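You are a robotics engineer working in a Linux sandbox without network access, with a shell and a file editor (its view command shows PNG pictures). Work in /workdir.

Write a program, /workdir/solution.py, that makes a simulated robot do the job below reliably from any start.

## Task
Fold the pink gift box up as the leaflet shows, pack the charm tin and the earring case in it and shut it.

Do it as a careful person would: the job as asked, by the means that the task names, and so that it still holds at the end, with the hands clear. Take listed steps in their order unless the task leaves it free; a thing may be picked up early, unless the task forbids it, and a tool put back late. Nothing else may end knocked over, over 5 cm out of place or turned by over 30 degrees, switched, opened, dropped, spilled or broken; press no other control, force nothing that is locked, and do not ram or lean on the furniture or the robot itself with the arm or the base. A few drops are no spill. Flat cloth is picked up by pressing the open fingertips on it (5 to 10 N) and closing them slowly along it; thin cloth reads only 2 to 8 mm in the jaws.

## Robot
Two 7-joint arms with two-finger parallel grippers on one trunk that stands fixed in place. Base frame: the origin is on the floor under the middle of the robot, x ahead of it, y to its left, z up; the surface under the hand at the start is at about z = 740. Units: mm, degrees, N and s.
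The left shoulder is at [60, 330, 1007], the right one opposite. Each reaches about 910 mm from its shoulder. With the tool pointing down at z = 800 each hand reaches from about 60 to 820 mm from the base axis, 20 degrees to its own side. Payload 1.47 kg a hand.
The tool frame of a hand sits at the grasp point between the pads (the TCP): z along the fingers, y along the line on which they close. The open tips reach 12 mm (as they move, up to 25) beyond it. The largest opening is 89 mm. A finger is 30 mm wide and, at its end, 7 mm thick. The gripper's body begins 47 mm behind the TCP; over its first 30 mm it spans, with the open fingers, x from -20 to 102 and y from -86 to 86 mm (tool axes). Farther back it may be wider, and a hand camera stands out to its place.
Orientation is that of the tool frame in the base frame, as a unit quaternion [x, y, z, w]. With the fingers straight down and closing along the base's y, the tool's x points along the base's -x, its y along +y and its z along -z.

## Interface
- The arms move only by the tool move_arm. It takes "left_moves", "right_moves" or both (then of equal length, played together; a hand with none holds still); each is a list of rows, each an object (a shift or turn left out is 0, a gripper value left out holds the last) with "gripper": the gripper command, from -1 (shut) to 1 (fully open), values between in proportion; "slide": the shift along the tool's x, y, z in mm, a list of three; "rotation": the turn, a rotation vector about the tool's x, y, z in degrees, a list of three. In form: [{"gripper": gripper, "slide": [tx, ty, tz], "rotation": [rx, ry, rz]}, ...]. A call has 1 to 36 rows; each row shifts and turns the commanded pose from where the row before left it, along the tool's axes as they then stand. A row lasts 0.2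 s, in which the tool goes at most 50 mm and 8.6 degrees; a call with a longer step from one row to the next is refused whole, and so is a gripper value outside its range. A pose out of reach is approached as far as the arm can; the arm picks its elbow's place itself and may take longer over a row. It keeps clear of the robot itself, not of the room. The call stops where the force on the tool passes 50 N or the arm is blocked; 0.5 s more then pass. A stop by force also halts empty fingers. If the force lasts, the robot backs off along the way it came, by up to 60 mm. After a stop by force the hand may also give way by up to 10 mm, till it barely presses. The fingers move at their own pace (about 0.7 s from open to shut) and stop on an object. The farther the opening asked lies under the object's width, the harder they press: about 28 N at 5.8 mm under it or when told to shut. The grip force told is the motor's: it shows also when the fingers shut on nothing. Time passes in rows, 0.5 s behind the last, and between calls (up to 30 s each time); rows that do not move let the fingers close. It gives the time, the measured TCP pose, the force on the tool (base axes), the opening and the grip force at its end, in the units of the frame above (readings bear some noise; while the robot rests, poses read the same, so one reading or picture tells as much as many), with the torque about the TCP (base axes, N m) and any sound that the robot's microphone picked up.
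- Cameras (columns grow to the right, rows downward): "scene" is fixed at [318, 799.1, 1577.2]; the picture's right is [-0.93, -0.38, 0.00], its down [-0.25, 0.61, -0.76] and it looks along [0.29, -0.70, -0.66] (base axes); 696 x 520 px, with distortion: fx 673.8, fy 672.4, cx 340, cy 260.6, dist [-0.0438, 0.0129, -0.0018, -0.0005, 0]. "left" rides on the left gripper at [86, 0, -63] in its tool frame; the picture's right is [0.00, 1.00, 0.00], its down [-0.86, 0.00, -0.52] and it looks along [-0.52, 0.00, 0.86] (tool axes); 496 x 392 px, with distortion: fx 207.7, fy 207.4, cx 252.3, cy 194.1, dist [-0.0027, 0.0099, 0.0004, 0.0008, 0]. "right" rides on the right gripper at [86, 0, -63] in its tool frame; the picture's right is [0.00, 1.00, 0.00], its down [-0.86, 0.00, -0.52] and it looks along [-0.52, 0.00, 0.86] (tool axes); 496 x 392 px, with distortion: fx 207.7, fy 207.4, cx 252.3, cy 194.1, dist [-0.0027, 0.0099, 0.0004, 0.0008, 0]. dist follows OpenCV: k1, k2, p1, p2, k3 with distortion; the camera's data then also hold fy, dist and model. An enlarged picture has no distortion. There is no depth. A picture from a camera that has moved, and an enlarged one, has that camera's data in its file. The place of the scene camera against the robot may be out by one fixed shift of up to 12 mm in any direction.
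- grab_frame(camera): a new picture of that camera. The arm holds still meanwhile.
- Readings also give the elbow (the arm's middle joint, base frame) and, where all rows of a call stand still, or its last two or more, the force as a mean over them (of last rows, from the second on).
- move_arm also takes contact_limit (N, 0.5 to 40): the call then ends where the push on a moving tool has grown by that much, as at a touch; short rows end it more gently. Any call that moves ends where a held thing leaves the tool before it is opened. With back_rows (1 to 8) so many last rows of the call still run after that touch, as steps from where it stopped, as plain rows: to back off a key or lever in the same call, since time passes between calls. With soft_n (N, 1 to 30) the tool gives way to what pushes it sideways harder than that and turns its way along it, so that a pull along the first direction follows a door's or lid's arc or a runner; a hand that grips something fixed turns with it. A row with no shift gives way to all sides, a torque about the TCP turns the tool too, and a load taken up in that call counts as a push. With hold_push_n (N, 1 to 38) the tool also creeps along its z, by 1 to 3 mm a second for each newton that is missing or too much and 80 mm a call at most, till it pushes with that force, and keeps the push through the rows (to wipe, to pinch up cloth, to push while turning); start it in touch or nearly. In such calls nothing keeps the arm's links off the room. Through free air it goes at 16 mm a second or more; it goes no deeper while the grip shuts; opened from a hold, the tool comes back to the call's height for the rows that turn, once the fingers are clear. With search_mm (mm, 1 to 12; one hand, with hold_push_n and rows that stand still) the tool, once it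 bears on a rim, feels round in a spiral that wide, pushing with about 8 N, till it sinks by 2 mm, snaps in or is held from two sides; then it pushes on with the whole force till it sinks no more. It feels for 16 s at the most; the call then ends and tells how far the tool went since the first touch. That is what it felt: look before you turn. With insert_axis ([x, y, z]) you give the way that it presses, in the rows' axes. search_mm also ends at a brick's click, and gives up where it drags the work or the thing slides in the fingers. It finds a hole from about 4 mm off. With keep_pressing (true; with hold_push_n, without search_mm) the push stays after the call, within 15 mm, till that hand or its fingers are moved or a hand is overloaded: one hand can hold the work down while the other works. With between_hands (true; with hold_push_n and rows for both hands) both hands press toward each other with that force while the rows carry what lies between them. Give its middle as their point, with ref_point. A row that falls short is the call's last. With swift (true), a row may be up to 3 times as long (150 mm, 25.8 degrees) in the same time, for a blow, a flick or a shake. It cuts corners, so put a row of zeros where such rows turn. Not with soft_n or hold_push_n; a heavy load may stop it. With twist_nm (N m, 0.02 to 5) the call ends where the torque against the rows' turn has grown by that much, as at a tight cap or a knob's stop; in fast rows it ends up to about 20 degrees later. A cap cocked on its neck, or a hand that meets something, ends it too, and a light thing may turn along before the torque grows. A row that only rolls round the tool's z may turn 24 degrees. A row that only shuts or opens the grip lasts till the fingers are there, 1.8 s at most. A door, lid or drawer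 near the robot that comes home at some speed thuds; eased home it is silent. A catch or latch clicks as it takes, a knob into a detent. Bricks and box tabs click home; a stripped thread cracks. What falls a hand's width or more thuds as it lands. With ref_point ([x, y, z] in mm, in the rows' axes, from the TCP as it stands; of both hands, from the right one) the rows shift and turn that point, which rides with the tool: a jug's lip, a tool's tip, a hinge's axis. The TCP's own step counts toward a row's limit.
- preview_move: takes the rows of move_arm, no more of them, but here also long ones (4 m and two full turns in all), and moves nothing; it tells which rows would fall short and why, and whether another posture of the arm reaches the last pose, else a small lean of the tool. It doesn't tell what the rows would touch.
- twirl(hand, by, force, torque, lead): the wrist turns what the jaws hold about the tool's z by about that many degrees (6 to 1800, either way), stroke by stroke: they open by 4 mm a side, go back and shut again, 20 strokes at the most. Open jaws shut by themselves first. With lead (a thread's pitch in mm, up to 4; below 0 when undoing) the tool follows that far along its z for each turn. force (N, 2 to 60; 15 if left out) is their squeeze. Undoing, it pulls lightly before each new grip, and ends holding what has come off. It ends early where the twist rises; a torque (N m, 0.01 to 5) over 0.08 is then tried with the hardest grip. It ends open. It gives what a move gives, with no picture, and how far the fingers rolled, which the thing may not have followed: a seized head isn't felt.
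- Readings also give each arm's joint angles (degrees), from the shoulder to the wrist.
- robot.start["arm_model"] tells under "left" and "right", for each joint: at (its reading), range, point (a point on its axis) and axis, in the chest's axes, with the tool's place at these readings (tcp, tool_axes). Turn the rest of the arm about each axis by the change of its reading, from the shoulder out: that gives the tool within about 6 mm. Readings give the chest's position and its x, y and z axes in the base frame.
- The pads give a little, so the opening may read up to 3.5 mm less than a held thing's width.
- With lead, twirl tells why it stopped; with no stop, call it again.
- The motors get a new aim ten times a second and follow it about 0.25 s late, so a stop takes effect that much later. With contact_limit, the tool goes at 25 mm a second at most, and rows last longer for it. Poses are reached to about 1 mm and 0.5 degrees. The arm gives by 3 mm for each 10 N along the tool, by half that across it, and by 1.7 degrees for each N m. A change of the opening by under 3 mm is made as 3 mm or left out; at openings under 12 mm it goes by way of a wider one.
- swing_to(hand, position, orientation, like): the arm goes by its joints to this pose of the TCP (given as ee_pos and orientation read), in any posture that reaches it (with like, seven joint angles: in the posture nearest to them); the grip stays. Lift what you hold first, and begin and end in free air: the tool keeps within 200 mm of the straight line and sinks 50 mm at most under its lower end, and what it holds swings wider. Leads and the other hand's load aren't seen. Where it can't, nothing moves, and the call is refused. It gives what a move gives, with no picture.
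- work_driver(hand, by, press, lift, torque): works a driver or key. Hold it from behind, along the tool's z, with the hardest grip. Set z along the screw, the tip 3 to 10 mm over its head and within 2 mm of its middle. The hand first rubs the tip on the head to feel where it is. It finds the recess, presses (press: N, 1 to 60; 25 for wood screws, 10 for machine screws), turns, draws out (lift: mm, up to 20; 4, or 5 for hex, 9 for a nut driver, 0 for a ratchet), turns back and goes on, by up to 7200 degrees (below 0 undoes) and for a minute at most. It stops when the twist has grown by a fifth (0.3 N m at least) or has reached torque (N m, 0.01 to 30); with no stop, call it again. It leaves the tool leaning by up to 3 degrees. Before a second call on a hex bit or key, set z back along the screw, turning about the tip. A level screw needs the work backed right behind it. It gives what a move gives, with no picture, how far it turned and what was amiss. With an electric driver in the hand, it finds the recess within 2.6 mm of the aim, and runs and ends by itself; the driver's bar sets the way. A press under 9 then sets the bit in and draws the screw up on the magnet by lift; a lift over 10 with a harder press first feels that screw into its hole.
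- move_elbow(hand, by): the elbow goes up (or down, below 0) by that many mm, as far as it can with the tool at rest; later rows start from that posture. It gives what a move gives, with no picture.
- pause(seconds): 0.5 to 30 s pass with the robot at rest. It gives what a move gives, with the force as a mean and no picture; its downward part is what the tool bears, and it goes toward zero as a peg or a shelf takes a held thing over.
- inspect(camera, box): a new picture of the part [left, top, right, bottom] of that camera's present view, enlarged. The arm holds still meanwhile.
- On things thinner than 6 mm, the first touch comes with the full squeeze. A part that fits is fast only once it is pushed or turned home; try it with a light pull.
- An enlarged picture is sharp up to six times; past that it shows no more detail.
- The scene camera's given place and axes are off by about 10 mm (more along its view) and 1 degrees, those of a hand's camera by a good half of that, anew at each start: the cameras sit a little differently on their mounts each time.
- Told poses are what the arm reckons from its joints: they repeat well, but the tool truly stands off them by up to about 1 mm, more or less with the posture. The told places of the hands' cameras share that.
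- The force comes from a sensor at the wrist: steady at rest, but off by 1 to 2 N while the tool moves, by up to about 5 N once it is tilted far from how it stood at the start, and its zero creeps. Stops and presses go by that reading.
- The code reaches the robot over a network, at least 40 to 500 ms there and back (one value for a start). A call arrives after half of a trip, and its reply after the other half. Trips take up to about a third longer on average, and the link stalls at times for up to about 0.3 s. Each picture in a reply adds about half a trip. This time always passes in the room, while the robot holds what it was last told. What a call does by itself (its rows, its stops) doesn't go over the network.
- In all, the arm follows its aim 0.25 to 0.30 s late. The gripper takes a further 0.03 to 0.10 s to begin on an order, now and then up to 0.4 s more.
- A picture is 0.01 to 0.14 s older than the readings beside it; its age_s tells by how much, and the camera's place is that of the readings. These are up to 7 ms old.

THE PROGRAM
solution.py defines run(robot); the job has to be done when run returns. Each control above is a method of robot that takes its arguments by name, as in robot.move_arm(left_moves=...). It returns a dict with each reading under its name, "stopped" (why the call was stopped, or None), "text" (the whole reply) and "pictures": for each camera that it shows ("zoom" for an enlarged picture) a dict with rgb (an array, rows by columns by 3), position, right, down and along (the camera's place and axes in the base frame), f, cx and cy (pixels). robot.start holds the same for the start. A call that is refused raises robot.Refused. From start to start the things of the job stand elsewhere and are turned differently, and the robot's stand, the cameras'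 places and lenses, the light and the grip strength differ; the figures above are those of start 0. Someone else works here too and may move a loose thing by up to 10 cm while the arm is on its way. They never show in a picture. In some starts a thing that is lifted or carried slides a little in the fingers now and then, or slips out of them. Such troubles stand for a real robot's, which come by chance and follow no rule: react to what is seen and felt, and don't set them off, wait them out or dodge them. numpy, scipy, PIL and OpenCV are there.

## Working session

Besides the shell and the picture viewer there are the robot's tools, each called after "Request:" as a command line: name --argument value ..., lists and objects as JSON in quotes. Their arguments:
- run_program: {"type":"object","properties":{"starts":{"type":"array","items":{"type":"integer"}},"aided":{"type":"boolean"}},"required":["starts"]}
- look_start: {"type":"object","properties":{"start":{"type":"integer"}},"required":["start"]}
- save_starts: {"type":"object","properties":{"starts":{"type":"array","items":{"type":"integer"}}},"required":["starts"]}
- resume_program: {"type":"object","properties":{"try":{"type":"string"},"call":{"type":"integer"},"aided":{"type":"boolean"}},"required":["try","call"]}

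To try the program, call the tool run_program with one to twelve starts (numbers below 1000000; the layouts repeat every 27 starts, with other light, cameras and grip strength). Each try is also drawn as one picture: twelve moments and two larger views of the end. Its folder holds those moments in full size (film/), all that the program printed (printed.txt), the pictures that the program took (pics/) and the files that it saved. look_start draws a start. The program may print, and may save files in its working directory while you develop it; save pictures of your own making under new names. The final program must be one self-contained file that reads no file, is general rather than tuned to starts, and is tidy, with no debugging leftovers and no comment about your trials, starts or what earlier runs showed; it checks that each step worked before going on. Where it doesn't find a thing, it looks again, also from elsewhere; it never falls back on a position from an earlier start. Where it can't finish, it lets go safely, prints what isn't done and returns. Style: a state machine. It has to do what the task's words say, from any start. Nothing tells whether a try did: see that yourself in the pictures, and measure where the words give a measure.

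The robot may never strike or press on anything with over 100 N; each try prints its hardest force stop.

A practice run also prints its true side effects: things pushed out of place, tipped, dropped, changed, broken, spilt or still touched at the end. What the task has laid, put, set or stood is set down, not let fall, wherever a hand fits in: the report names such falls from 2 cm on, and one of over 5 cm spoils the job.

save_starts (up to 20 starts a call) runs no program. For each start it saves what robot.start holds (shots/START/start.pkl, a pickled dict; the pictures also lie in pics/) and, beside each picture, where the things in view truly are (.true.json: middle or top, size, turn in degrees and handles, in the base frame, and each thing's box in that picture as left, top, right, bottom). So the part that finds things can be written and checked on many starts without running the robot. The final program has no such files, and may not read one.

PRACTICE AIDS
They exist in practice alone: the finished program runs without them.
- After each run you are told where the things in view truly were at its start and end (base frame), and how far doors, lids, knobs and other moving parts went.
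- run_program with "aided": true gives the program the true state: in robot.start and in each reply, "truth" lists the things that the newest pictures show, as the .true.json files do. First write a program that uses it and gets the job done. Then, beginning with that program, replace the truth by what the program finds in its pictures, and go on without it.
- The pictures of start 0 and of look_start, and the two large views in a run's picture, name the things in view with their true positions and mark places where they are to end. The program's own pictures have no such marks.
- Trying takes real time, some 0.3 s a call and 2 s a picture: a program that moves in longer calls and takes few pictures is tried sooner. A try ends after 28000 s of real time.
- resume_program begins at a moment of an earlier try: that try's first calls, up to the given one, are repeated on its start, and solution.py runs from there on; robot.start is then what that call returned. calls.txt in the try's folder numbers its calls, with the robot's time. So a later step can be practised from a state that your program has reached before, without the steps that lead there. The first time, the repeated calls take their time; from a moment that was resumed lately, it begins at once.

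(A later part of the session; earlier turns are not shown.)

```bash
cd /workdir; ls; wc -l src/*; cat devrun.py; cat solution.py; cat lg
```

```text
__pycache__
data
dev.py
devrun.py
exp_roll.py
kin.py
lg
lib.py
logs
mont.py
my
pics
rect.py
runs
shots
solution.py
src
start0
state
steps.py
t1.py
t2.py
t3.py
t4.py
t5.py
t6.py
   66 src/a_head.py
  167 src/b_arms.py
   89 src/c_box.py
  240 src/d_vision.py
  106 src/e_bench.py
  278 src/f_fold.py
  110 src/g_carry.py
  242 src/h_job.py
 1298 total
# dev wrapper: exec'd by solution.py
import inspect,glob,time,pickle,os,traceback
for f in sorted(glob.glob('/workdir/src/[a-z]_*.py')): exec(compile(open(f).read(),f,'exec'))
np.set_printoptions(precision=1,suppress=True,linewidth=200)
SHORT=lambda n:'LID' if n=='lid' else ''.join(w[0] for w in n.replace('lid ','').split()).upper()
class Spy:
    def __init__(s,r): s.r=r; s.start=r.start; s.Refused=r.Refused; s.n=0; s.T={}; s.take(r.start); s.log=[]
    def take(s,x):
        if isinstance(x,dict):
            for t in x.get('truth') or []: s.T[t['name'].replace('pink gift box','').strip() or 'box']=t
        return x
    def __getattr__(s,k):
        def f(**kw):
            s.n+=1; x=s.take(getattr(s.r,k)(**kw))
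            if x.get('stopped'): s.say('   stop',x['stopped'][:60])
            for l in x['text'].split('\n'):
                if 'heard' in l or 'out of reach' in l: s.say('   !!',l[:120])
            if s.watch and k=='move_arm' and any(f.function in s.watch for f in inspect.stack(0)):
                s.job.arms.reading=x; s.job.tag('  . g%.0f'%x['right_gripper_force' if 'right_moves' in kw else 'left_gripper_force'],'left' if 'left_moves' in kw else 'right')
            return x
        return f
    watch=()
    def say(s,*a):
        with open(s.logname,'a') as f: print(s.n,*a,file=f)
    def angles(s): return {SHORT(k):t['now'] for k,t in s.T.items() if 'now' in t}
class Dev(Job):
    stop_at=None
    def tag(s,t,h=None):
        T=s.robot.T; o=t
        if h and s.box: o+=f" {h[0]}{s.box.local(s.arms.tip(h))} F{s.arms.force(h)@s.box.axes} oF{s.arms.force(OTHER[h])@s.box.axes} w{s.arms.width(h)}"
        if 'box' in T and s.box:
            b=T['box']; A=s.robot.angles(); o+=f" | true {b['centre']} {b['yaw']} err{-s.box.local(b['centre'])[:2]} {wrap(s.box.yaw-b['yaw']):.1f} "
            o+=' '.join(f"{SHORT(n)}={A[SHORT(n)]:.0f}/{v:.0f}" for n,v in s.box.folds.items() if SHORT(n) in A and (abs(v)>2 or abs(A[SHORT(n)])>2))
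        elif s.box: o+=f" | ({s.box.x:.0f},{s.box.y:.0f},{s.box.yaw:.1f}) "+' '.join(f"{SHORT(n)}={v:.0f}" for n,v in s.box.folds.items() if abs(v)>2)
        s.robot.say(o)
def traced(name):
    def f(s,*a,**k):
        try: r=getattr(Job,name)(s,*a,**k)
        except Trouble as e: s.tag(f'{name} TROUBLE {e}'); raise
        h=a[0] if a and isinstance(a[0],str) and a[0] in HANDS else 'left' if name in('bear_on_back_ears','press_tabs_home','lift_lid_by_flap','crease_back_wall','lower_lid','tuck_flap') else 'right' if name in('crease_front_wall','roll_inner_wall','press','carry_by_front_wall') else None
        x=''
        if name=='look': h=None; x=f' {s.share:.2f}'
        if name in('take','set_down'): x=str([(it.name[:5],s.seen[it].p[:2],round(s.seen[it].misfit,1),s.robot.T.get(it.name,{}).get('centre')) for it in s.seen])
        if name=='offset_in_hand': x=str(r)
        if name=='survey': x=f' P1 {s.folding_place.x} {s.mounts["left"]} {s.mounts["right"]}'
        if name in STATES:
            x+=' -> '+(r.__name__ if r else 'END')
            if r: s.save(r.__name__)
        s.tag(('== ' if name in STATES else '')+name+x,h)
        if name in STATES and r and r.__name__==s.stop_at: return None
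        return r
    f.__name__=name; return f
STATES=[n for n,v in vars(Job).items() if callable(v) and n in 'survey clear_space place_blank fold_sides fold_ears roll_front_wall lock_tabs fold_wings turn_box fold_flap raise_back_wall pack shut_lid check finish'.split()]
for n in STATES+[n for n in 'look press lift_edge sweep sweep_ear stand_sides crease_front_wall bear_on_back_ears roll_inner_wall press_tabs_home carry_by_front_wall lift_lid_by_flap crease_back_wall lower_lid tuck_flap take set_down offset_in_hand search recover'.split() if hasattr(Job,n)]: setattr(Dev,n,traced(n))
_fit=fit
def fit(*a,**k):
    r=_fit(*a,**k); Dev.share=r[1]; return r
def _pack(v):
    if isinstance(v,Box): return ('BOX',v.x,v.y,v.yaw,v.folds)
    if isinstance(v,Item): return ('ITEM',v.name)
    if isinstance(v,Sighting): return ('SIGHT',*v)
    if isinstance(v,Pose): return ('POSE',*v)
    if isinstance(v,dict): return {_pack(k):_pack(x) for k,x in v.items()}
    if isinstance(v,set): return {_pack(x) for x in v}
    return v
def _unpack(v):
    if isinstance(v,tuple) and v and isinstance(v[0],str):
        if v[0]=='BOX': return Box(*v[1:])
        if v[0]=='ITEM': return TIN if v[1]==TIN.name else CASE
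        if v[0]=='SIGHT': return Sighting(*v[1:])
        if v[0]=='POSE': return Pose(*v[1:])
    if isinstance(v,dict): return {_unpack(k):_unpack(x) for k,x in v.items()}
    if isinstance(v,set): return {_unpack(x) for x in v}
    return v
def key(r): return '%.1f_%.0f_%.0f'%(r['time_s'],r['left_ee_pos'][0],r['right_ee_pos'][1])
def save(s,state):
    d={k:_pack(v) for k,v in vars(s).items() if k not in('robot','arms') and not callable(v)}
    pickle.dump((state,d,_pack(s.arms.aim),s.robot.n,s.robot.start.get('arm_model')),open(f'/workdir/state/{key(s.arms.reading)}.pkl','wb'))
    pickle.dump((state,d,_pack(s.arms.aim),s.robot.n,s.robot.start.get('arm_model')),open(f'/workdir/state/{s.robot.name}_{s.robot.n}.pkl','wb'))
Dev.save=save
def begin(robot,resume=None):
    spy=Spy(robot); n=len(glob.glob('/workdir/logs/*')); spy.name=f'{n:03d}'; spy.logname=f'/workdir/logs/{n:03d}.txt'; print('log',spy.name)
    first='survey'
    if resume:
        first,d,aim,spy.n,am=pickle.load(open(f'/workdir/state/{resume}.pkl','rb'))
        spy.start=dict(robot.start)
        if 'left_ee_pos' not in spy.start: spy.start.update(robot.pause(seconds=0.5)); spy.n+=1
        spy.start['arm_model']=am
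    j=Dev(spy); spy.job=j
    if resume: vars(j).update({k:_unpack(v) for k,v in d.items()}); j.arms.aim=_unpack(aim)
    return j,first
def devrun(robot,resume=None,stop_at=None,watch=()):
    j,first=begin(robot,resume); j.robot.watch=watch; j.stop_at=stop_at
    try: j.run(getattr(j,first))
    except Exception as e: j.robot.say(traceback.format_exc()[-900:]); print('EXC',repr(e)[:200])
    j.tag('end t=%.0f'%j.arms.reading['time_s'])
exec(open('/workdir/devrun.py').read())
def run(robot): devrun(robot,resume='001_107',watch=['press_tabs_home'])
#!/bin/bash
f=logs/$(printf %03d $((10#$1))).txt
sed 's/true \[[^]]*\]//' $f | tail -${2:-60} | cut -c1-${3:-230}
```

```bash
cd /workdir; cat src/a_head.py src/b_arms.py src/c_box.py
```

```text
"""Fold the pink gift box, pack the charm tin and the earring case, and shut it.

The job is a state machine (class Job). Each state looks at the box with a hand camera, does one
step of the leaflet, and checks the result before it names the next state.

Box frame: origin under the middle of the base, +x to the right side wall, +y to the lid, z up.
Units are mm, degrees and N.
"""
import re
from collections import namedtuple

import cv2
import numpy as np
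from scipy.spatial.transform import Rotation

X, Y, Z = np.eye(3)
TABLE = 740.0
LEFT, RIGHT = 'left', 'right'
HANDS = (LEFT, RIGHT)
OTHER = {LEFT: RIGHT, RIGHT: LEFT}
SHOULDER = {LEFT: np.array([60.0, 330.0, 1007.0]), RIGHT: np.array([60.0, -330.0, 1007.0])}
OUTWARD = {LEFT: Y, RIGHT: -Y}


class Trouble(Exception):
    """A step did not go as it should."""


# ---------------------------------------------------------------------------------- geometry

def unit(v):
    return np.asarray(v, float) / np.linalg.norm(v)


def cos_sin(angle):
    return np.array([np.cos(np.radians(angle)), np.sin(np.radians(angle))])


def turn_about(axis, angle):
    return Rotation.from_rotvec(unit(axis) * np.radians(angle)).as_matrix()


def turn_z(angle):
    c, s = cos_sin(angle)
    return np.array([[c, -s, 0], [s, c, 0], [0, 0, 1]])


def wrap(angle):
    return (angle + 180) % 360 - 180


def bearing(v):
    return np.degrees(np.arctan2(v[1], v[0]))


def level(v):
    return np.array([v[0], v[1], 0.0])


def downward(camera, lean=(0, 0)):
    """Tool axes: fingers down, camera toward `camera`, hand leaning by `lean` (degrees in x, y)."""
    x = unit(level(camera))
    axes = np.column_stack([x, np.cross(-Z, x), -Z])
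    angle = np.hypot(lean[0], lean[1])
    return turn_about(np.cross(Z, level(lean)), angle) @ axes if angle else axes


# -------------------------------------------------------------------------------------- arms

SHUT, WIDE = 0.0, 88.7
WRIST_BEHIND_TCP = 247.0
Pose = namedtuple('Pose', 'p axes opening', defaults=(None, None, None))
STILL = [Pose()]


def finger_reach(opening):
    """How far the fingertips stand beyond the TCP."""
    return np.interp(opening, [0, 20, 40, 60, 75, WIDE], [24.5, 25.2, 23.9, 20.8, 16.9, 12])


def wrist_distance(hand, pose):
    return np.linalg.norm(pose.p - pose.axes[:, 2] * WRIST_BEHIND_TCP - SHOULDER[hand])


def elbow_up_joints(model, chest, pose):
    """Joint angles for a pose, with the elbow over the line from the shoulder to the wrist."""
    at, limits = np.radians(model['at']), np.radians(model['range'])
    points, axes = np.array(model['point']) + chest, np.array(model['axis'])

    def forward(q):
        turn, shift, joints = np.eye(3), np.zeros(3), []
        for point, axis, change in zip(points, axes, q - at):
            joints.append((turn @ point + shift, turn @ axis))
            own = Rotation.from_rotvec(axis * change).as_matrix()
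            shift, turn = shift + turn @ (point - own @ point), turn @ own
        return turn @ (model['tcp'] + chest) + shift, turn @ np.array(model['tool_axes']).T, joints

    heading = np.radians(bearing(pose.p - points[0])) * axes[0][2]
    q = np.array([heading, 0.3, 0, 1.8, 0, 1.1, 0])
    for _ in range(100):
        p, tool, joints = forward(q)
        error = np.r_[(pose.p - p) / 300, Rotation.from_matrix(pose.axes @ tool.T).as_rotvec()]
        slope = np.array([np.r_[np.cross(axis, p - point) / 300, axis] for point, axis in joints]).T
        slope[:, 2] = 0
        change = slope.T @ np.linalg.solve(slope @ slope.T + 1e-4 * np.eye(6), error)
        q = np.clip(q + change / max(1, np.abs(change).max() / 0.4), *limits.T)
    return np.degrees(q).tolist()


class Arms:
    """Moves the hands through poses in the base frame and keeps the newest readings."""

    def __init__(self, robot):
        self.robot = robot
        self.reading = robot.start
        self.aim = {hand: self.pose(hand) for hand in HANDS}
        self.clicks = 0

    def pose(self, hand):
        axes = Rotation.from_quat(self.reading[hand + '_orientation']).as_matrix()
        return Pose(np.array(self.reading[hand + '_ee_pos'], float), axes)

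    def width(self, hand):
        return self.reading[hand + '_width']

    def force(self, hand):
        return np.array(self.reading.get(hand + '_mean force', self.reading[hand + '_ft_force']))

    def tip(self, hand):
        p, axes, _ = self.pose(hand)
        return p + axes[:, 2] * finger_reach(self.width(hand))

    def settle(self, hand):
        """Take the measured pose for the commanded one; the hand must bear no load."""
        self.aim[hand] = self.pose(hand)

    def _call(self, control, **arguments):
        self.reading = getattr(self.robot, control)(**arguments)
        for heard in re.findall(r'heard:.*', self.reading['text']):
            self.clicks += heard.count('click')
        return self.reading

    def _interpolate(self, paths, step, turn_step):
        """Each hand's poses row by row, with no row longer than `step` and `turn_step`."""
        rows = {hand: [self.aim[hand]] for hand in paths}
        for i in range(max(map(len, paths.values()))):
            legs, count = {}, 1
            for hand, path in paths.items():
                start, goal = rows[hand][-1], path[min(i, len(path) - 1)]
                shift = np.zeros(3) if goal.p is None else goal.p - start.p
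                end_axes = start.axes if goal.axes is None else goal.axes
                turn = Rotation.from_matrix(start.axes.T @ end_axes).as_rotvec()
                legs[hand] = start, shift, turn, goal.opening
                count = max(count, np.linalg.norm(shift) / step, np.degrees(np.linalg.norm(turn)) / turn_step)
            for hand, (start, shift, turn, opening) in legs.items():
                for part in np.linspace(0, 1, int(np.ceil(count)) + 1)[1:]:
                    axes = start.axes @ Rotation.from_rotvec(turn * part).as_matrix()
                    rows[hand].append(Pose(start.p + shift * part, axes, opening))
        return rows

    @staticmethod
    def _row(start, end):
        row = {'slide': (start.axes.T @ (end.p - start.p)).tolist(),
               'rotation': Rotation.from_matrix(start.axes.T @ end.axes).as_rotvec(degrees=True).tolist()}
        if end.opening is not None:
            row['gripper'] = float(np.clip(2 * end.opening / WIDE - 1, -1, 1))
        return row

    def move_both(self, paths, step=40, turn=8, touch=None, carrying=False):
        """Follow the paths. False if a touch of `touch` N, or the loss of a load, ended them."""
        rows = self._interpolate(paths, step, turn)
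        options = {'contact_limit': touch} if touch else {}
        while (count := min(36, len(next(iter(rows.values()))) - 1)) > 0:
            moves = {hand + '_moves': [self._row(*poses[i:i + 2]) for i in range(count)]
                     for hand, poses in rows.items()}
            reply = self._call('move_arm', **moves, **options)
            stop, short = reply['stopped'], 'out of reach' in reply['text']
            if not stop and not short:
                rows = {hand: poses[count:] for hand, poses in rows.items()}
                self.aim.update({hand: Pose(*poses[0][:2]) for hand, poses in rows.items()})
                continue
            idle = {hand: [aim] for hand, aim in self.aim.items() if hand not in rows}
            for hand in HANDS if stop else rows:
                self.settle(hand)
            if short:
                raise Trouble('a pose is out of reach')
            if 'left the tool' in stop and not carrying:
                done = re.search(r'row (\d+)', stop)
                done = int(done.group(1)) if done else count
                rest = {hand: poses[done:] for hand, poses in rows.items()}
                return self.move_both({**idle, **rest}, step, turn, touch)
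            if 'left the tool' in stop or (touch and 'passed its limit' not in stop):
                return False
            raise Trouble('the arm was stopped: ' + stop)
        return True

    def move(self, hand, path, **options):
        return self.move_both({hand: path}, **options)

    def shift(self, hand, by, **options):
        return self.move(hand, [Pose(self.aim[hand].p + by)] + STILL * 2, **options)

    def grip(self, hand, opening):
        return self.move(hand, [Pose(opening=opening)] * 3)

    def travel(self, hand, goal, height, down=False):
        """Go up, across with the fingertips at least `height` over the table, and down if asked."""
        def lifted(pose):
            tip = pose.p + pose.axes[:, 2] * finger_reach(SHUT)
            return pose.p + Z * max(0, TABLE + height - tip[2])

        def roll(pose):
            return wrap(bearing(pose.axes[:, 0]) - bearing(pose.p - SHOULDER[hand]))

        start = self.aim[hand]
        path = [Pose(lifted(start))]
        turn = roll(goal) - roll(start)
        if abs(turn) > 120:
            path.append(Pose((lifted(start) + lifted(goal)) / 2, turn_z(turn / 2) @ start.axes))
        path.append(goal._replace(p=lifted(goal)))
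        self.move(hand, path + ([goal] if down else []) + STILL)

    def swing(self, hand, goal):
        """Go by the joints to a pose in free air, in the elbow-up posture."""
        start = self.robot.start
        like = elbow_up_joints(start['arm_model'][hand], np.array(start['chest position']), goal)
        reply = self._call('swing_to', hand=hand, position=goal.p.tolist(), like=like,
                           orientation=Rotation.from_matrix(goal.axes).as_quat().tolist())
        self.settle(hand)
        if reply['stopped']:
            raise Trouble('the arm was stopped: ' + reply['stopped'])


# ----------------------------------------------------------------------------------- the box

CARD = 2.7
HALF_WIDTH, HALF_DEPTH, WALL = 81.45, 66.5, 51.15
EAR_HINGE, WALL_TOP, INNER_WALL, LID, FLAP = 63.15, 6.75, 49.6, 122.95, 43.5
WING_HINGE, WING_MIDDLE, TAB = 77.05, 194.0, 45.0
SIDE = {RIGHT: 1, LEFT: -1}
Panel = namedtuple('Panel', 'parent hinge outward outline')


def _panels():
    """The panels of the flat blank, each after the one that it is hinged to."""
    def both_halves(*corners):
        return np.array(corners + tuple((-x, y) for x, y in corners[::-1]), float)

    front, back = -HALF_DEPTH - WALL, HALF_DEPTH + WALL
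    inner, flap = front - WALL_TOP, back + LID
    panels = {
        'base': Panel(None, X, X, both_halves((HALF_WIDTH, -HALF_DEPTH), (HALF_WIDTH, HALF_DEPTH))),
        'front wall': Panel('base', -Y * HALF_DEPTH, -Y, both_halves((82.8, front - 1), (82.8, -HALF_DEPTH))),
        'wall top': Panel('front wall', Y * front, -Y, both_halves((79, inner), (79, front))),
        'inner wall': Panel('wall top', Y * inner, -Y, both_halves(
            (27, -174), (29, -177), (61, -177), (63, -174), (75.5, -174), (79, inner))),
        'back wall': Panel('base', Y * HALF_DEPTH, Y, both_halves((HALF_WIDTH, HALF_DEPTH), (HALF_WIDTH, back))),
        'lid': Panel('back wall', Y * back, Y, both_halves((78.2, back), (78.2, flap + 1))),
        'flap': Panel('lid', Y * flap, Y, both_halves((72.5, flap), (61, flap + FLAP)))}
    side = np.array([(HALF_WIDTH, -64), (132.7, -64), (132.7, 64), (HALF_WIDTH, 64)])
    ears = {end: np.array([(84.7, EAR_HINGE), (131, EAR_HINGE), (131, tip - 19.5), (121, tip), (84.7, tip)]) * (1, y)
            for end, y, tip in (('front', -1, 123.5), ('back', 1, 121.8))}
    wing = np.array([(WING_HINGE, 123.5), (85, 125.5), (94, 131), (103.5, 141.5), (109.5, 151), (120.2, 171.3),
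                     (120.2, 217.5), (WING_HINGE, 234.5)])
    for name, x in SIDE.items():
        panels[name + ' side'] = Panel('base', X * x * HALF_WIDTH, X * x, side * (x, 1))
        panels[name + ' wing'] = Panel('lid', X * x * WING_HINGE, X * x, wing * (x, 1))
        for end, y in (('front', -1), ('back', 1)):
            panels[f'{name} {end} ear'] = Panel(name + ' side', Y * y * EAR_HINGE, Y * y, ears[end] * (x, 1))
    return panels


PANELS = _panels()


class Box:
    """Where the box stands and how far each of its panels is folded."""

    def __init__(self, x, y, yaw, folds=None):
        self.x, self.y, self.yaw = x, y, yaw
        self.folds = dict(folds or dict.fromkeys(PANELS, 0.0))
        self.origin, self.axes = np.array([x, y, TABLE]), turn_z(yaw)

    def moved(self, dx=0, dy=0, turn=0):
        return Box(self.x + dx, self.y + dy, wrap(self.yaw + turn), self.folds)

    def folded(self, folds):
        return Box(self.x, self.y, self.yaw, {**self.folds, **folds})

    def place(self, points):
        return self.origin + np.asarray(points, float) @ self.axes.T

    def local(self, points):
        return (np.asarray(points, float) - self.origin) @ self.axes

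    def pose(self, tip, axes, opening=SHUT):
        """The tool's pose with its fingertips at `tip`; both are given in the box frame."""
        axes = self.axes @ axes
        return Pose(self.place(tip) - axes[:, 2] * finger_reach(opening), axes, opening)

    def frames(self):
        """For each panel, the turn and shift that take points of the flat blank to their places."""
        frames = {None: (self.axes, self.origin)}
        for name, panel in PANELS.items():
            turn, shift = frames[panel.parent]
            own = turn_about((panel.outward[1], -panel.outward[0], 0), self.folds[name])
            hinge = panel.hinge + Z * CARD / 2
            frames[name] = turn @ own, shift + turn @ (hinge - own @ hinge)
        del frames[None]
        return frames

    def faces(self, eye):
        """For each panel, the corners of the face that is turned toward `eye`, flat and in place."""
        faces = {}
        for name, (turn, shift) in self.frames().items():
            outline = PANELS[name].outline
            inner_face = (eye - shift) @ turn[:, 2] > CARD / 2
            flat = np.column_stack([outline, np.full(len(outline), CARD * inner_face)])
            faces[name] = flat, flat @ turn.T + shift
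        return faces
```

```bash
cd /workdir; cat src/d_vision.py src/e_bench.py
```

```text
# ------------------------------------------------------------------------------------ vision

MAP_CORNER, MAP_SIZE, MAP_STEP = np.array([0.0, -760.0]), (380, 290), 4.0
FAR_LIMIT = 1010.0
PINK = 0.09


class View:
    """A picture in colours relative to the table's, with the camera that took it."""

    def __init__(self, camera, picture, mount=np.zeros(6)):
        self.camera, self.picture = camera, picture
        self.remount(mount)
        rgb = picture['rgb'].astype(np.float32)
        self.shape = rgb.shape[:2]
        xs, ys = np.meshgrid(np.arange(420, 800, 6.0), np.arange(-480, 450, 6.0))
        seen = self.sample(rgb, self.project(np.stack([xs, ys, xs * 0 + TABLE], -1))).reshape(-1, 3)
        seen = seen[seen[:, 1] > 0]
        low, high = np.percentile(seen[:, 1], [75, 95]) if len(seen) else (0, 0)
        white = np.median(seen[(seen[:, 1] >= low) & (seen[:, 1] <= high)], axis=0) if len(seen) else 255
        self.colour = rgb / np.float32(white)
        red, green, blue = np.moveaxis(self.colour, -1, 0)
        self.pink = red - green
        self.lit = (self.colour.max(axis=-1) > 0.3).astype(np.float32)
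        is_pink = (self.pink > PINK * np.maximum(red, 0.6) * 1.5) & (blue < red) & (blue > 0.75 * green)
        self.evidence = np.where(is_pink, 1, -self.lit).astype(np.float32)

    def remount(self, mount):
        """Correct the told camera by a turn (degrees) and a shift in its own axes."""
        told = np.column_stack([self.picture[axis] for axis in ('right', 'down', 'along')])
        self.axes = told @ Rotation.from_rotvec(np.radians(mount[:3])).as_matrix()
        self.eye = self.picture['position'] + told @ mount[3:]

    def project(self, points):
        """Pixels of points in the base frame; those far out of view land outside the picture."""
        local = (points - self.eye) @ self.axes
        x, y = (np.clip(local[..., i] / np.maximum(local[..., 2], 1), -1.9, 1.9) for i in (0, 1))
        k1, k2, p1, p2, k3 = self.picture.get('dist', (0,) * 5)
        r2 = x * x + y * y
        gain = np.maximum(1 + r2 * (k1 + r2 * (k2 + r2 * k3)), 0.8)
        u = x * gain + 2 * p1 * x * y + p2 * (r2 + 2 * x * x)
        v = y * gain + 2 * p2 * x * y + p1 * (r2 + 2 * y * y)
        f = self.picture['f']
        return np.stack([self.picture['cx'] + f * u, self.picture['cy'] + self.picture.get('fy', f) * v], -1)

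    def rays(self, pixels):
        f = self.picture['f']
        lens = np.array([[f, 0, self.picture['cx']], [0, self.picture.get('fy', f), self.picture['cy']], [0, 0, 1]])
        ideal = cv2.undistortPoints(pixels.astype(float), lens, np.array(self.picture.get('dist', (0.0,) * 5)))
        return cv2.convertPointsToHomogeneous(ideal)[:, 0] @ self.axes.T

    @staticmethod
    def sample(image, pixels):
        return cv2.remap(image, pixels.astype(np.float32), None, cv2.INTER_LINEAR)

    def silhouette(self, polygons):
        mask = np.zeros(self.shape, np.uint8)
        for corners in polygons:
            cv2.fillPoly(mask, [np.round(self.project(corners) * 16).astype(np.int32)], 1, shift=4)
        return mask

    def agreement(self, box):
        """Pink pixels less other pixels within the box's silhouette."""
        mask = self.silhouette(placed for _, placed in box.faces(self.eye).values())
        return self.evidence[mask > 0].sum()


def map_points(height):
    """The points of a grid over the table; rows run along x and columns along y."""
    columns, rows = np.meshgrid(np.arange(MAP_SIZE[0]), np.arange(MAP_SIZE[1]))
    return np.stack([MAP_CORNER[0] + rows * MAP_STEP, MAP_CORNER[1] + columns * MAP_STEP,
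                     np.full(rows.shape, TABLE + height)], -1)


def locate(views, box, turns):
    """Shift the box, and turn it by one of `turns`, to where it covers the most pink."""
    grid = map_points(CARD)
    seen = np.clip(sum(view.sample(view.evidence, view.project(grid)) for view in views), -1, 1)
    seen[grid[..., 0] > FAR_LIMIT] = 0
    half, eye, best = 76, views[0].eye, (-np.inf, box)
    seen = np.pad(seen, half)
    for turn in turns:
        shadow = np.zeros((2 * half + 1,) * 2, np.float32)
        for _, placed in box.moved(turn=turn).faces(eye).values():
            cast = eye + (placed - eye) * ((TABLE + CARD - eye[2]) / (placed[:, 2:] - eye[2]))
            cells = (cast - box.origin)[:, 1::-1] / MAP_STEP + half
            cv2.fillPoly(shadow, [np.round(cells * 16).astype(np.int32)], 1, shift=4)
        _, score, _, (column, row) = cv2.minMaxLoc(cv2.matchTemplate(seen, shadow, cv2.TM_CCORR))
        if score / shadow.sum() > best[0]:
            x, y, _ = grid[row, column]
            best = score / shadow.sum(), box.moved(x - box.x, y - box.y, turn)
    return best[1]


Edges = namedtuple('Edges', 'panel flat pixel normal found')


def find_edges(view, box, reach):
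    """Points on the box's silhouette, and where pink ends within `reach` pixels of each."""
    faces = box.faces(view.eye)
    panel, flat, pixel, normal = [], [], [], []
    for index, (corners, placed) in enumerate(faces.values()):
        outline = view.project(placed)
        sense = np.sign(cv2.contourArea(outline.astype(np.float32), oriented=True))
        for i in range(len(corners)):
            along = outline[i] - outline[i - 1]
            count = int((np.linalg.norm(along) - 3) / 4)
            for part in (np.arange(count) + 1) / (count + 1):
                panel.append(index)
                flat.append(corners[i - 1] + (corners[i] - corners[i - 1]) * part)
                pixel.append(placed[i - 1] + (placed[i] - placed[i - 1]) * part)
                normal.append(sense * unit([along[1], -along[0]]))
    panel, flat, normal = np.array(panel, int), np.reshape(flat, (-1, 3)), np.reshape(normal, (-1, 2))
    pixel = view.project(np.reshape(pixel, (-1, 3)))
    if not len(pixel):
        return Edges(panel, flat, pixel, normal, panel > 0)

    def across(image, offsets, start=pixel):
        return view.sample(image, start[:, None] + normal[:, None] * np.reshape(offsets, (1, -1, 1)))

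    covered = view.silhouette(placed for _, placed in faces.values())
    free = ~across(covered, [2.5, 4, 6]).any(axis=1) & across(covered, [-1.5, -3]).all(axis=1)
    steps = np.arange(-reach, reach + 0.1, 0.5)
    inside, outside = across(view.pink, steps - 2), across(view.pink, steps + 2)
    drop = np.where((outside < 0.45 * inside) & (across(view.lit, steps + 4) > 0.9), inside - outside, 0)
    best = (drop * (1 - 0.3 * np.abs(steps) / reach)).argmax(axis=1)
    edge = pixel + normal * steps[best][:, None]
    near = np.arange(-2.75, 2.8, 0.5)
    for _ in range(2):
        slope = np.maximum(across(view.pink, near - 0.5, edge) - across(view.pink, near + 0.5, edge), 0) ** 2
        edge = edge + normal * (slope @ near / (slope.sum(axis=1) + 1e-9))[:, None]
    found = drop.max(axis=1) > PINK
    keep = free & (found | (across(view.lit, [-3, 4]).min(axis=1) > 0.9))
    return Edges(panel[keep], flat[keep], edge[keep], normal[keep], found[keep])


def edge_errors(view, frames, edges):
    turns, shifts = (np.array(part)[edges.panel] for part in zip(*frames.values()))
    placed = np.einsum('nij,nj->ni', turns.reshape(-1, 3, 3), edges.flat) + shifts.reshape(-1, 3)
    return ((view.project(placed) - edges.pixel) * edges.normal).sum(axis=1)


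def fit(views, box, free=(), mounts=None, reaches=(10, 5, 3, 2)):
    """Fit the box's place, the folds named in `free` and any camera `mounts` to the edges seen.

    Gives the box and the share of its visible silhouette that lies on an edge."""
    cameras = sorted({view.camera for view in views}) if mounts is not None else []
    spread = np.array([30.0] * 3 + [8.0] * len(free) + [0.7, 0.7, 0.7, 5, 5, 10] * len(cameras))
    values = np.concatenate([np.zeros(3 + len(free))] + [mounts[camera] for camera in cameras])

    def apply(values):
        for camera, mount in zip(cameras, values[3 + len(free):].reshape(-1, 6)):
            mounts[camera] = mount.copy()
        for view in views if cameras else ():
            view.remount(mounts[view.camera])
        return box.moved(*values[:3]).folded({n: box.folds[n] + v for n, v in zip(free, values[3:])})

    def errors(values):
        frames = apply(values).frames()
        return np.concatenate([edge_errors(view, frames, seen) for view, seen in zip(views, edges)])

    for reach in reaches:
        edges = [find_edges(view, apply(values), reach) for view in views]
        found = np.concatenate([seen.found for seen in edges])
        for _ in range(3):
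            error = errors(values)
            slope = np.array([errors(values + nudge) - error for nudge in np.eye(len(values)) * 0.01]).T / 0.01
            weighted = slope.T * found / (1 + (error / (0.25 * reach)) ** 2) ** 2
            values = values - np.linalg.solve(weighted @ slope + np.diag(spread ** -2),
                                              weighted @ error + values / spread ** 2)
    on_edge = found & (np.abs(errors(values)) < 1.2)
    return apply(values), on_edge.sum() / max(len(on_edge), 40)


def read_fold(view, box, name):
    """The angle of a fold that suits the picture; where several do, that nearest the one expected."""
    angles = np.arange(0, 121, 5.0)
    scores = [view.agreement(box.folded({name: angle})) for angle in angles]
    return angles[np.argmax(scores - 1.5 * np.abs(angles - box.folds[name]))]


def table_edge(views):
    """The x of the table's near edge, where its even colour first changes toward the robot."""
    xs, ys = np.meshgrid(np.arange(500, 240, -2.0), np.arange(-400, 400, 4.0), indexing='ij')
    changes = []
    for view in views:
        pixels = view.project(np.stack([xs, ys, xs * 0 + TABLE], -1))
        colour = view.sample(view.colour, pixels)
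        plain = (view.sample(view.evidence, pixels) < -0.99) & (np.ptp(colour, axis=-1) < 0.25)
        change = np.abs(np.log((colour[4:] + 0.02) / (colour[:-4] + 0.02))).max(axis=-1)
        changes.append(np.ma.masked_array(change, ~(plain[4:] & plain[:-4])))
    changes = np.ma.concatenate(changes, axis=1)
    change = np.ma.median(changes, axis=1).filled(0) * (changes.count(axis=1) > 25)
    first = np.argmax(change > max(0.4 * change.max(), 0.04))
    if change[first] <= 0.04:
        raise Trouble("the table's edge is not to be seen")
    return xs[first + np.argmax(change[first:first + 5]) + 2, 0]


def purple(red, green, blue):
    return (blue - green > 0.17 * blue + 0.03) & (red > green) & (blue > red)


def gold(red, green, blue):
    return (green - blue > 0.25 * green + 0.02) & (red > green)


def teal(red, green, blue):
    return (green - red > 0.25 * green + 0.02) & (blue > red)


ITEM_HEIGHT = 17.0
Item = namedtuple('Item', 'name length width faces')  # faces: a colour, and how far down the sides it goes
TIN = Item('charm tin', 50, 50, ((purple, 7), (gold, 10)))
CASE = Item('earring case', 70, 46, ((teal, 15),))
Sighting = namedtuple('Sighting', 'p heading misfit')


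def find_item(view, item, floor=0):
    """The middle of the item's foot and the heading of its length, or None if it is not in view."""
    colours = np.moveaxis(cv2.resize(view.colour, None, fx=2, fy=2), -1, 0)
    top, best = TABLE + floor + ITEM_HEIGHT, None
    for has_colour, depth in item.faces:
        mask = cv2.morphologyEx(has_colour(*colours).astype(np.uint8), cv2.MORPH_CLOSE, np.ones((5, 5)))
        for contour in cv2.findContours(mask, cv2.RETR_EXTERNAL, cv2.CHAIN_APPROX_SIMPLE)[0]:
            rays = view.rays(contour / 2 - 0.25)
            if cv2.contourArea(contour) < 240 or rays[:, 2].max() > -0.2:
                continue
            hull = cv2.convexHull(np.float32(view.eye + rays * (top - view.eye[2]) / rays[:, 2:])[:, :2].copy())
            parallax = (view.eye[:2] - hull.mean(axis=0)) * depth / (view.eye[2] - top + depth)
            area, face = cv2.intersectConvexConvex(hull, np.float32(hull - parallax))
            if area <= 0:
                continue
            (x, y), size, heading = cv2.minAreaRect(face)
            misfit = abs(max(size) - item.length) + abs(min(size) - item.width)
            if 250 < x < 850 and abs(y) < 620 and misfit < (best.misfit if best else 25):
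                best = Sighting(np.array([x, y, TABLE + floor]), heading + 90 * (size[1] > size[0]), misfit)
    return best


# ------------------------------------------------------------------------- looking and holding

CAMERA_IN_TOOL = np.array([86.0, 0.0, -63.0])
EASY_REACH = 620.0
TIP_HALF_WIDTH, TIP_THICKNESS, TIP_ROUNDING = 16.0, 6.25, 4.0
OVER_WALLS, OVER_LID = 90.0, 235.0
REST = {hand: Pose(np.array([430.0, 0.0, 1040.0]) + OUTWARD[hand] * 380, downward(X), SHUT) for hand in HANDS}


def camera_pose(hand, eye, camera=X, lean=18):
    """The pose that has the hand's camera at `eye`; the hand leans back as far as its reach needs."""
    back = unit(level(SHOULDER[hand] - eye))
    for more in range(0, 30, 3):
        axes = downward(camera, -X * lean + back * more)
        pose = Pose(eye - axes @ CAMERA_IN_TOOL, axes, SHUT)
        if wrist_distance(hand, pose) < EASY_REACH:
            break
    return pose


def on_surface(point, axes):
    """The pose of shut fingers whose lowest corner touches a level surface at `point`."""
    up = np.abs(axes[2])
    sag = up @ [TIP_HALF_WIDTH - TIP_ROUNDING, TIP_THICKNESS, -TIP_ROUNDING] + TIP_ROUNDING
    return Pose(point + Z * sag - axes[:, 2] * finger_reach(SHUT), axes, SHUT)


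def pressing(hand, point):
    """The shift that adds about 1 N to a downward press. The arm also gives away from its shoulder."""
    return 0.3 * unit(level(SHOULDER[hand] - point)) - 0.7 * Z


class Bench:
    """What is known of the things on the table, and the ways to look at them and hold them."""

    def __init__(self, robot):
        self.robot = robot
        self.arms = Arms(robot)
        self.mounts = {camera: np.zeros(6) for camera in HANDS + ('scene',)}
        self.box = None
        self.held = None
        self.headroom = OVER_WALLS

    def view(self, camera):
        return View(camera, self.robot.grab_frame(camera=camera)['pictures'][camera], self.mounts[camera])

    def go(self, hand, pose):
        """Go over everything that stands on the table, and then down to the pose."""
        if self.held and self.held[0] == hand:
            self.held = None
        if np.linalg.norm(self.arms.aim[hand].p - pose.p) > 1 or not np.allclose(self.arms.aim[hand].axes, pose.axes):
            self.arms.travel(hand, pose, self.headroom, down=True)

    def beside(self, hand, y=30):
        """The pose from which a hand sees the box without being in the other's way."""
        return camera_pose(hand, self.box.place((0, y, 300)) + X * 50 + OUTWARD[hand] * 125)

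    def loose_folds(self):
        return [name for name, angle in self.box.folds.items() if abs(angle) > 3]

    def look(self, hand, y=30, read=()):
        """Find the box anew from beside it, and with it the folds named in `read`."""
        self.go(hand, self.beside(hand, y))
        view = self.view(hand)
        for search in (False, True):
            box = locate([view], self.box, np.arange(-45, 46, 5)) if search else self.box
            box, share = fit([view], box)
            for name in read:
                box = box.folded({name: read_fold(view, box, name)})
            box, share = fit([view], box, list({*self.loose_folds(), *read}))
            if share > 0.7:
                self.box = box
                return view
        raise Trouble('the box is not to be seen as it should be')

    def press(self, poses, force):
        """Come down on the poses, one for each hand, and press there with `force`."""
        arms = self.arms
        for hand, pose in poses.items():
            self.go(hand, pose._replace(p=pose.p + Z * 65))
        if not arms.move_both({hand: [Pose(pose.p + Z * 5)] + STILL * 2 for hand, pose in poses.items()}, touch=6):
            raise Trouble('a hand met something on its way down')
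        unloaded = {hand: arms.force(hand)[2] for hand in poses}
        aims, missing = {hand: pose.p for hand, pose in poses.items()}, dict.fromkeys(poses, force * 0.65)
        for _ in range(5):
            aims = {hand: aim + pressing(hand, aim) * missing[hand] for hand, aim in aims.items()}
            arms.move_both({hand: [Pose(aim)] + STILL * 2 for hand, aim in aims.items()}, step=3)
            missing = {hand: force - arms.force(hand)[2] + unloaded[hand] for hand in poses}
            if max(missing.values()) < 0.12 * force:
                return
        raise Trouble('nothing bears the hand where the card should be')

    def hold(self, hand, point, camera, lean, force=25, y=30):
        """Hold the box down at a point with one hand and look at it with the other."""
        if self.held != (hand, point):
            self.go(OTHER[hand], self.beside(OTHER[hand], y))
            self.press({hand: on_surface(self.box.place(point), self.box.axes @ downward(camera, lean))}, force)
            self.held = hand, point
            self.look(OTHER[hand], y)

    def hold_flat(self, hand, y=0):
        """Hold the middle strip of the blank from the hand's own side."""
        side = SIDE[hand]
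        self.hold(hand, (side * 35, y, CARD), X * side, (side * 15, 0), y=max(y - 40, 30))
```

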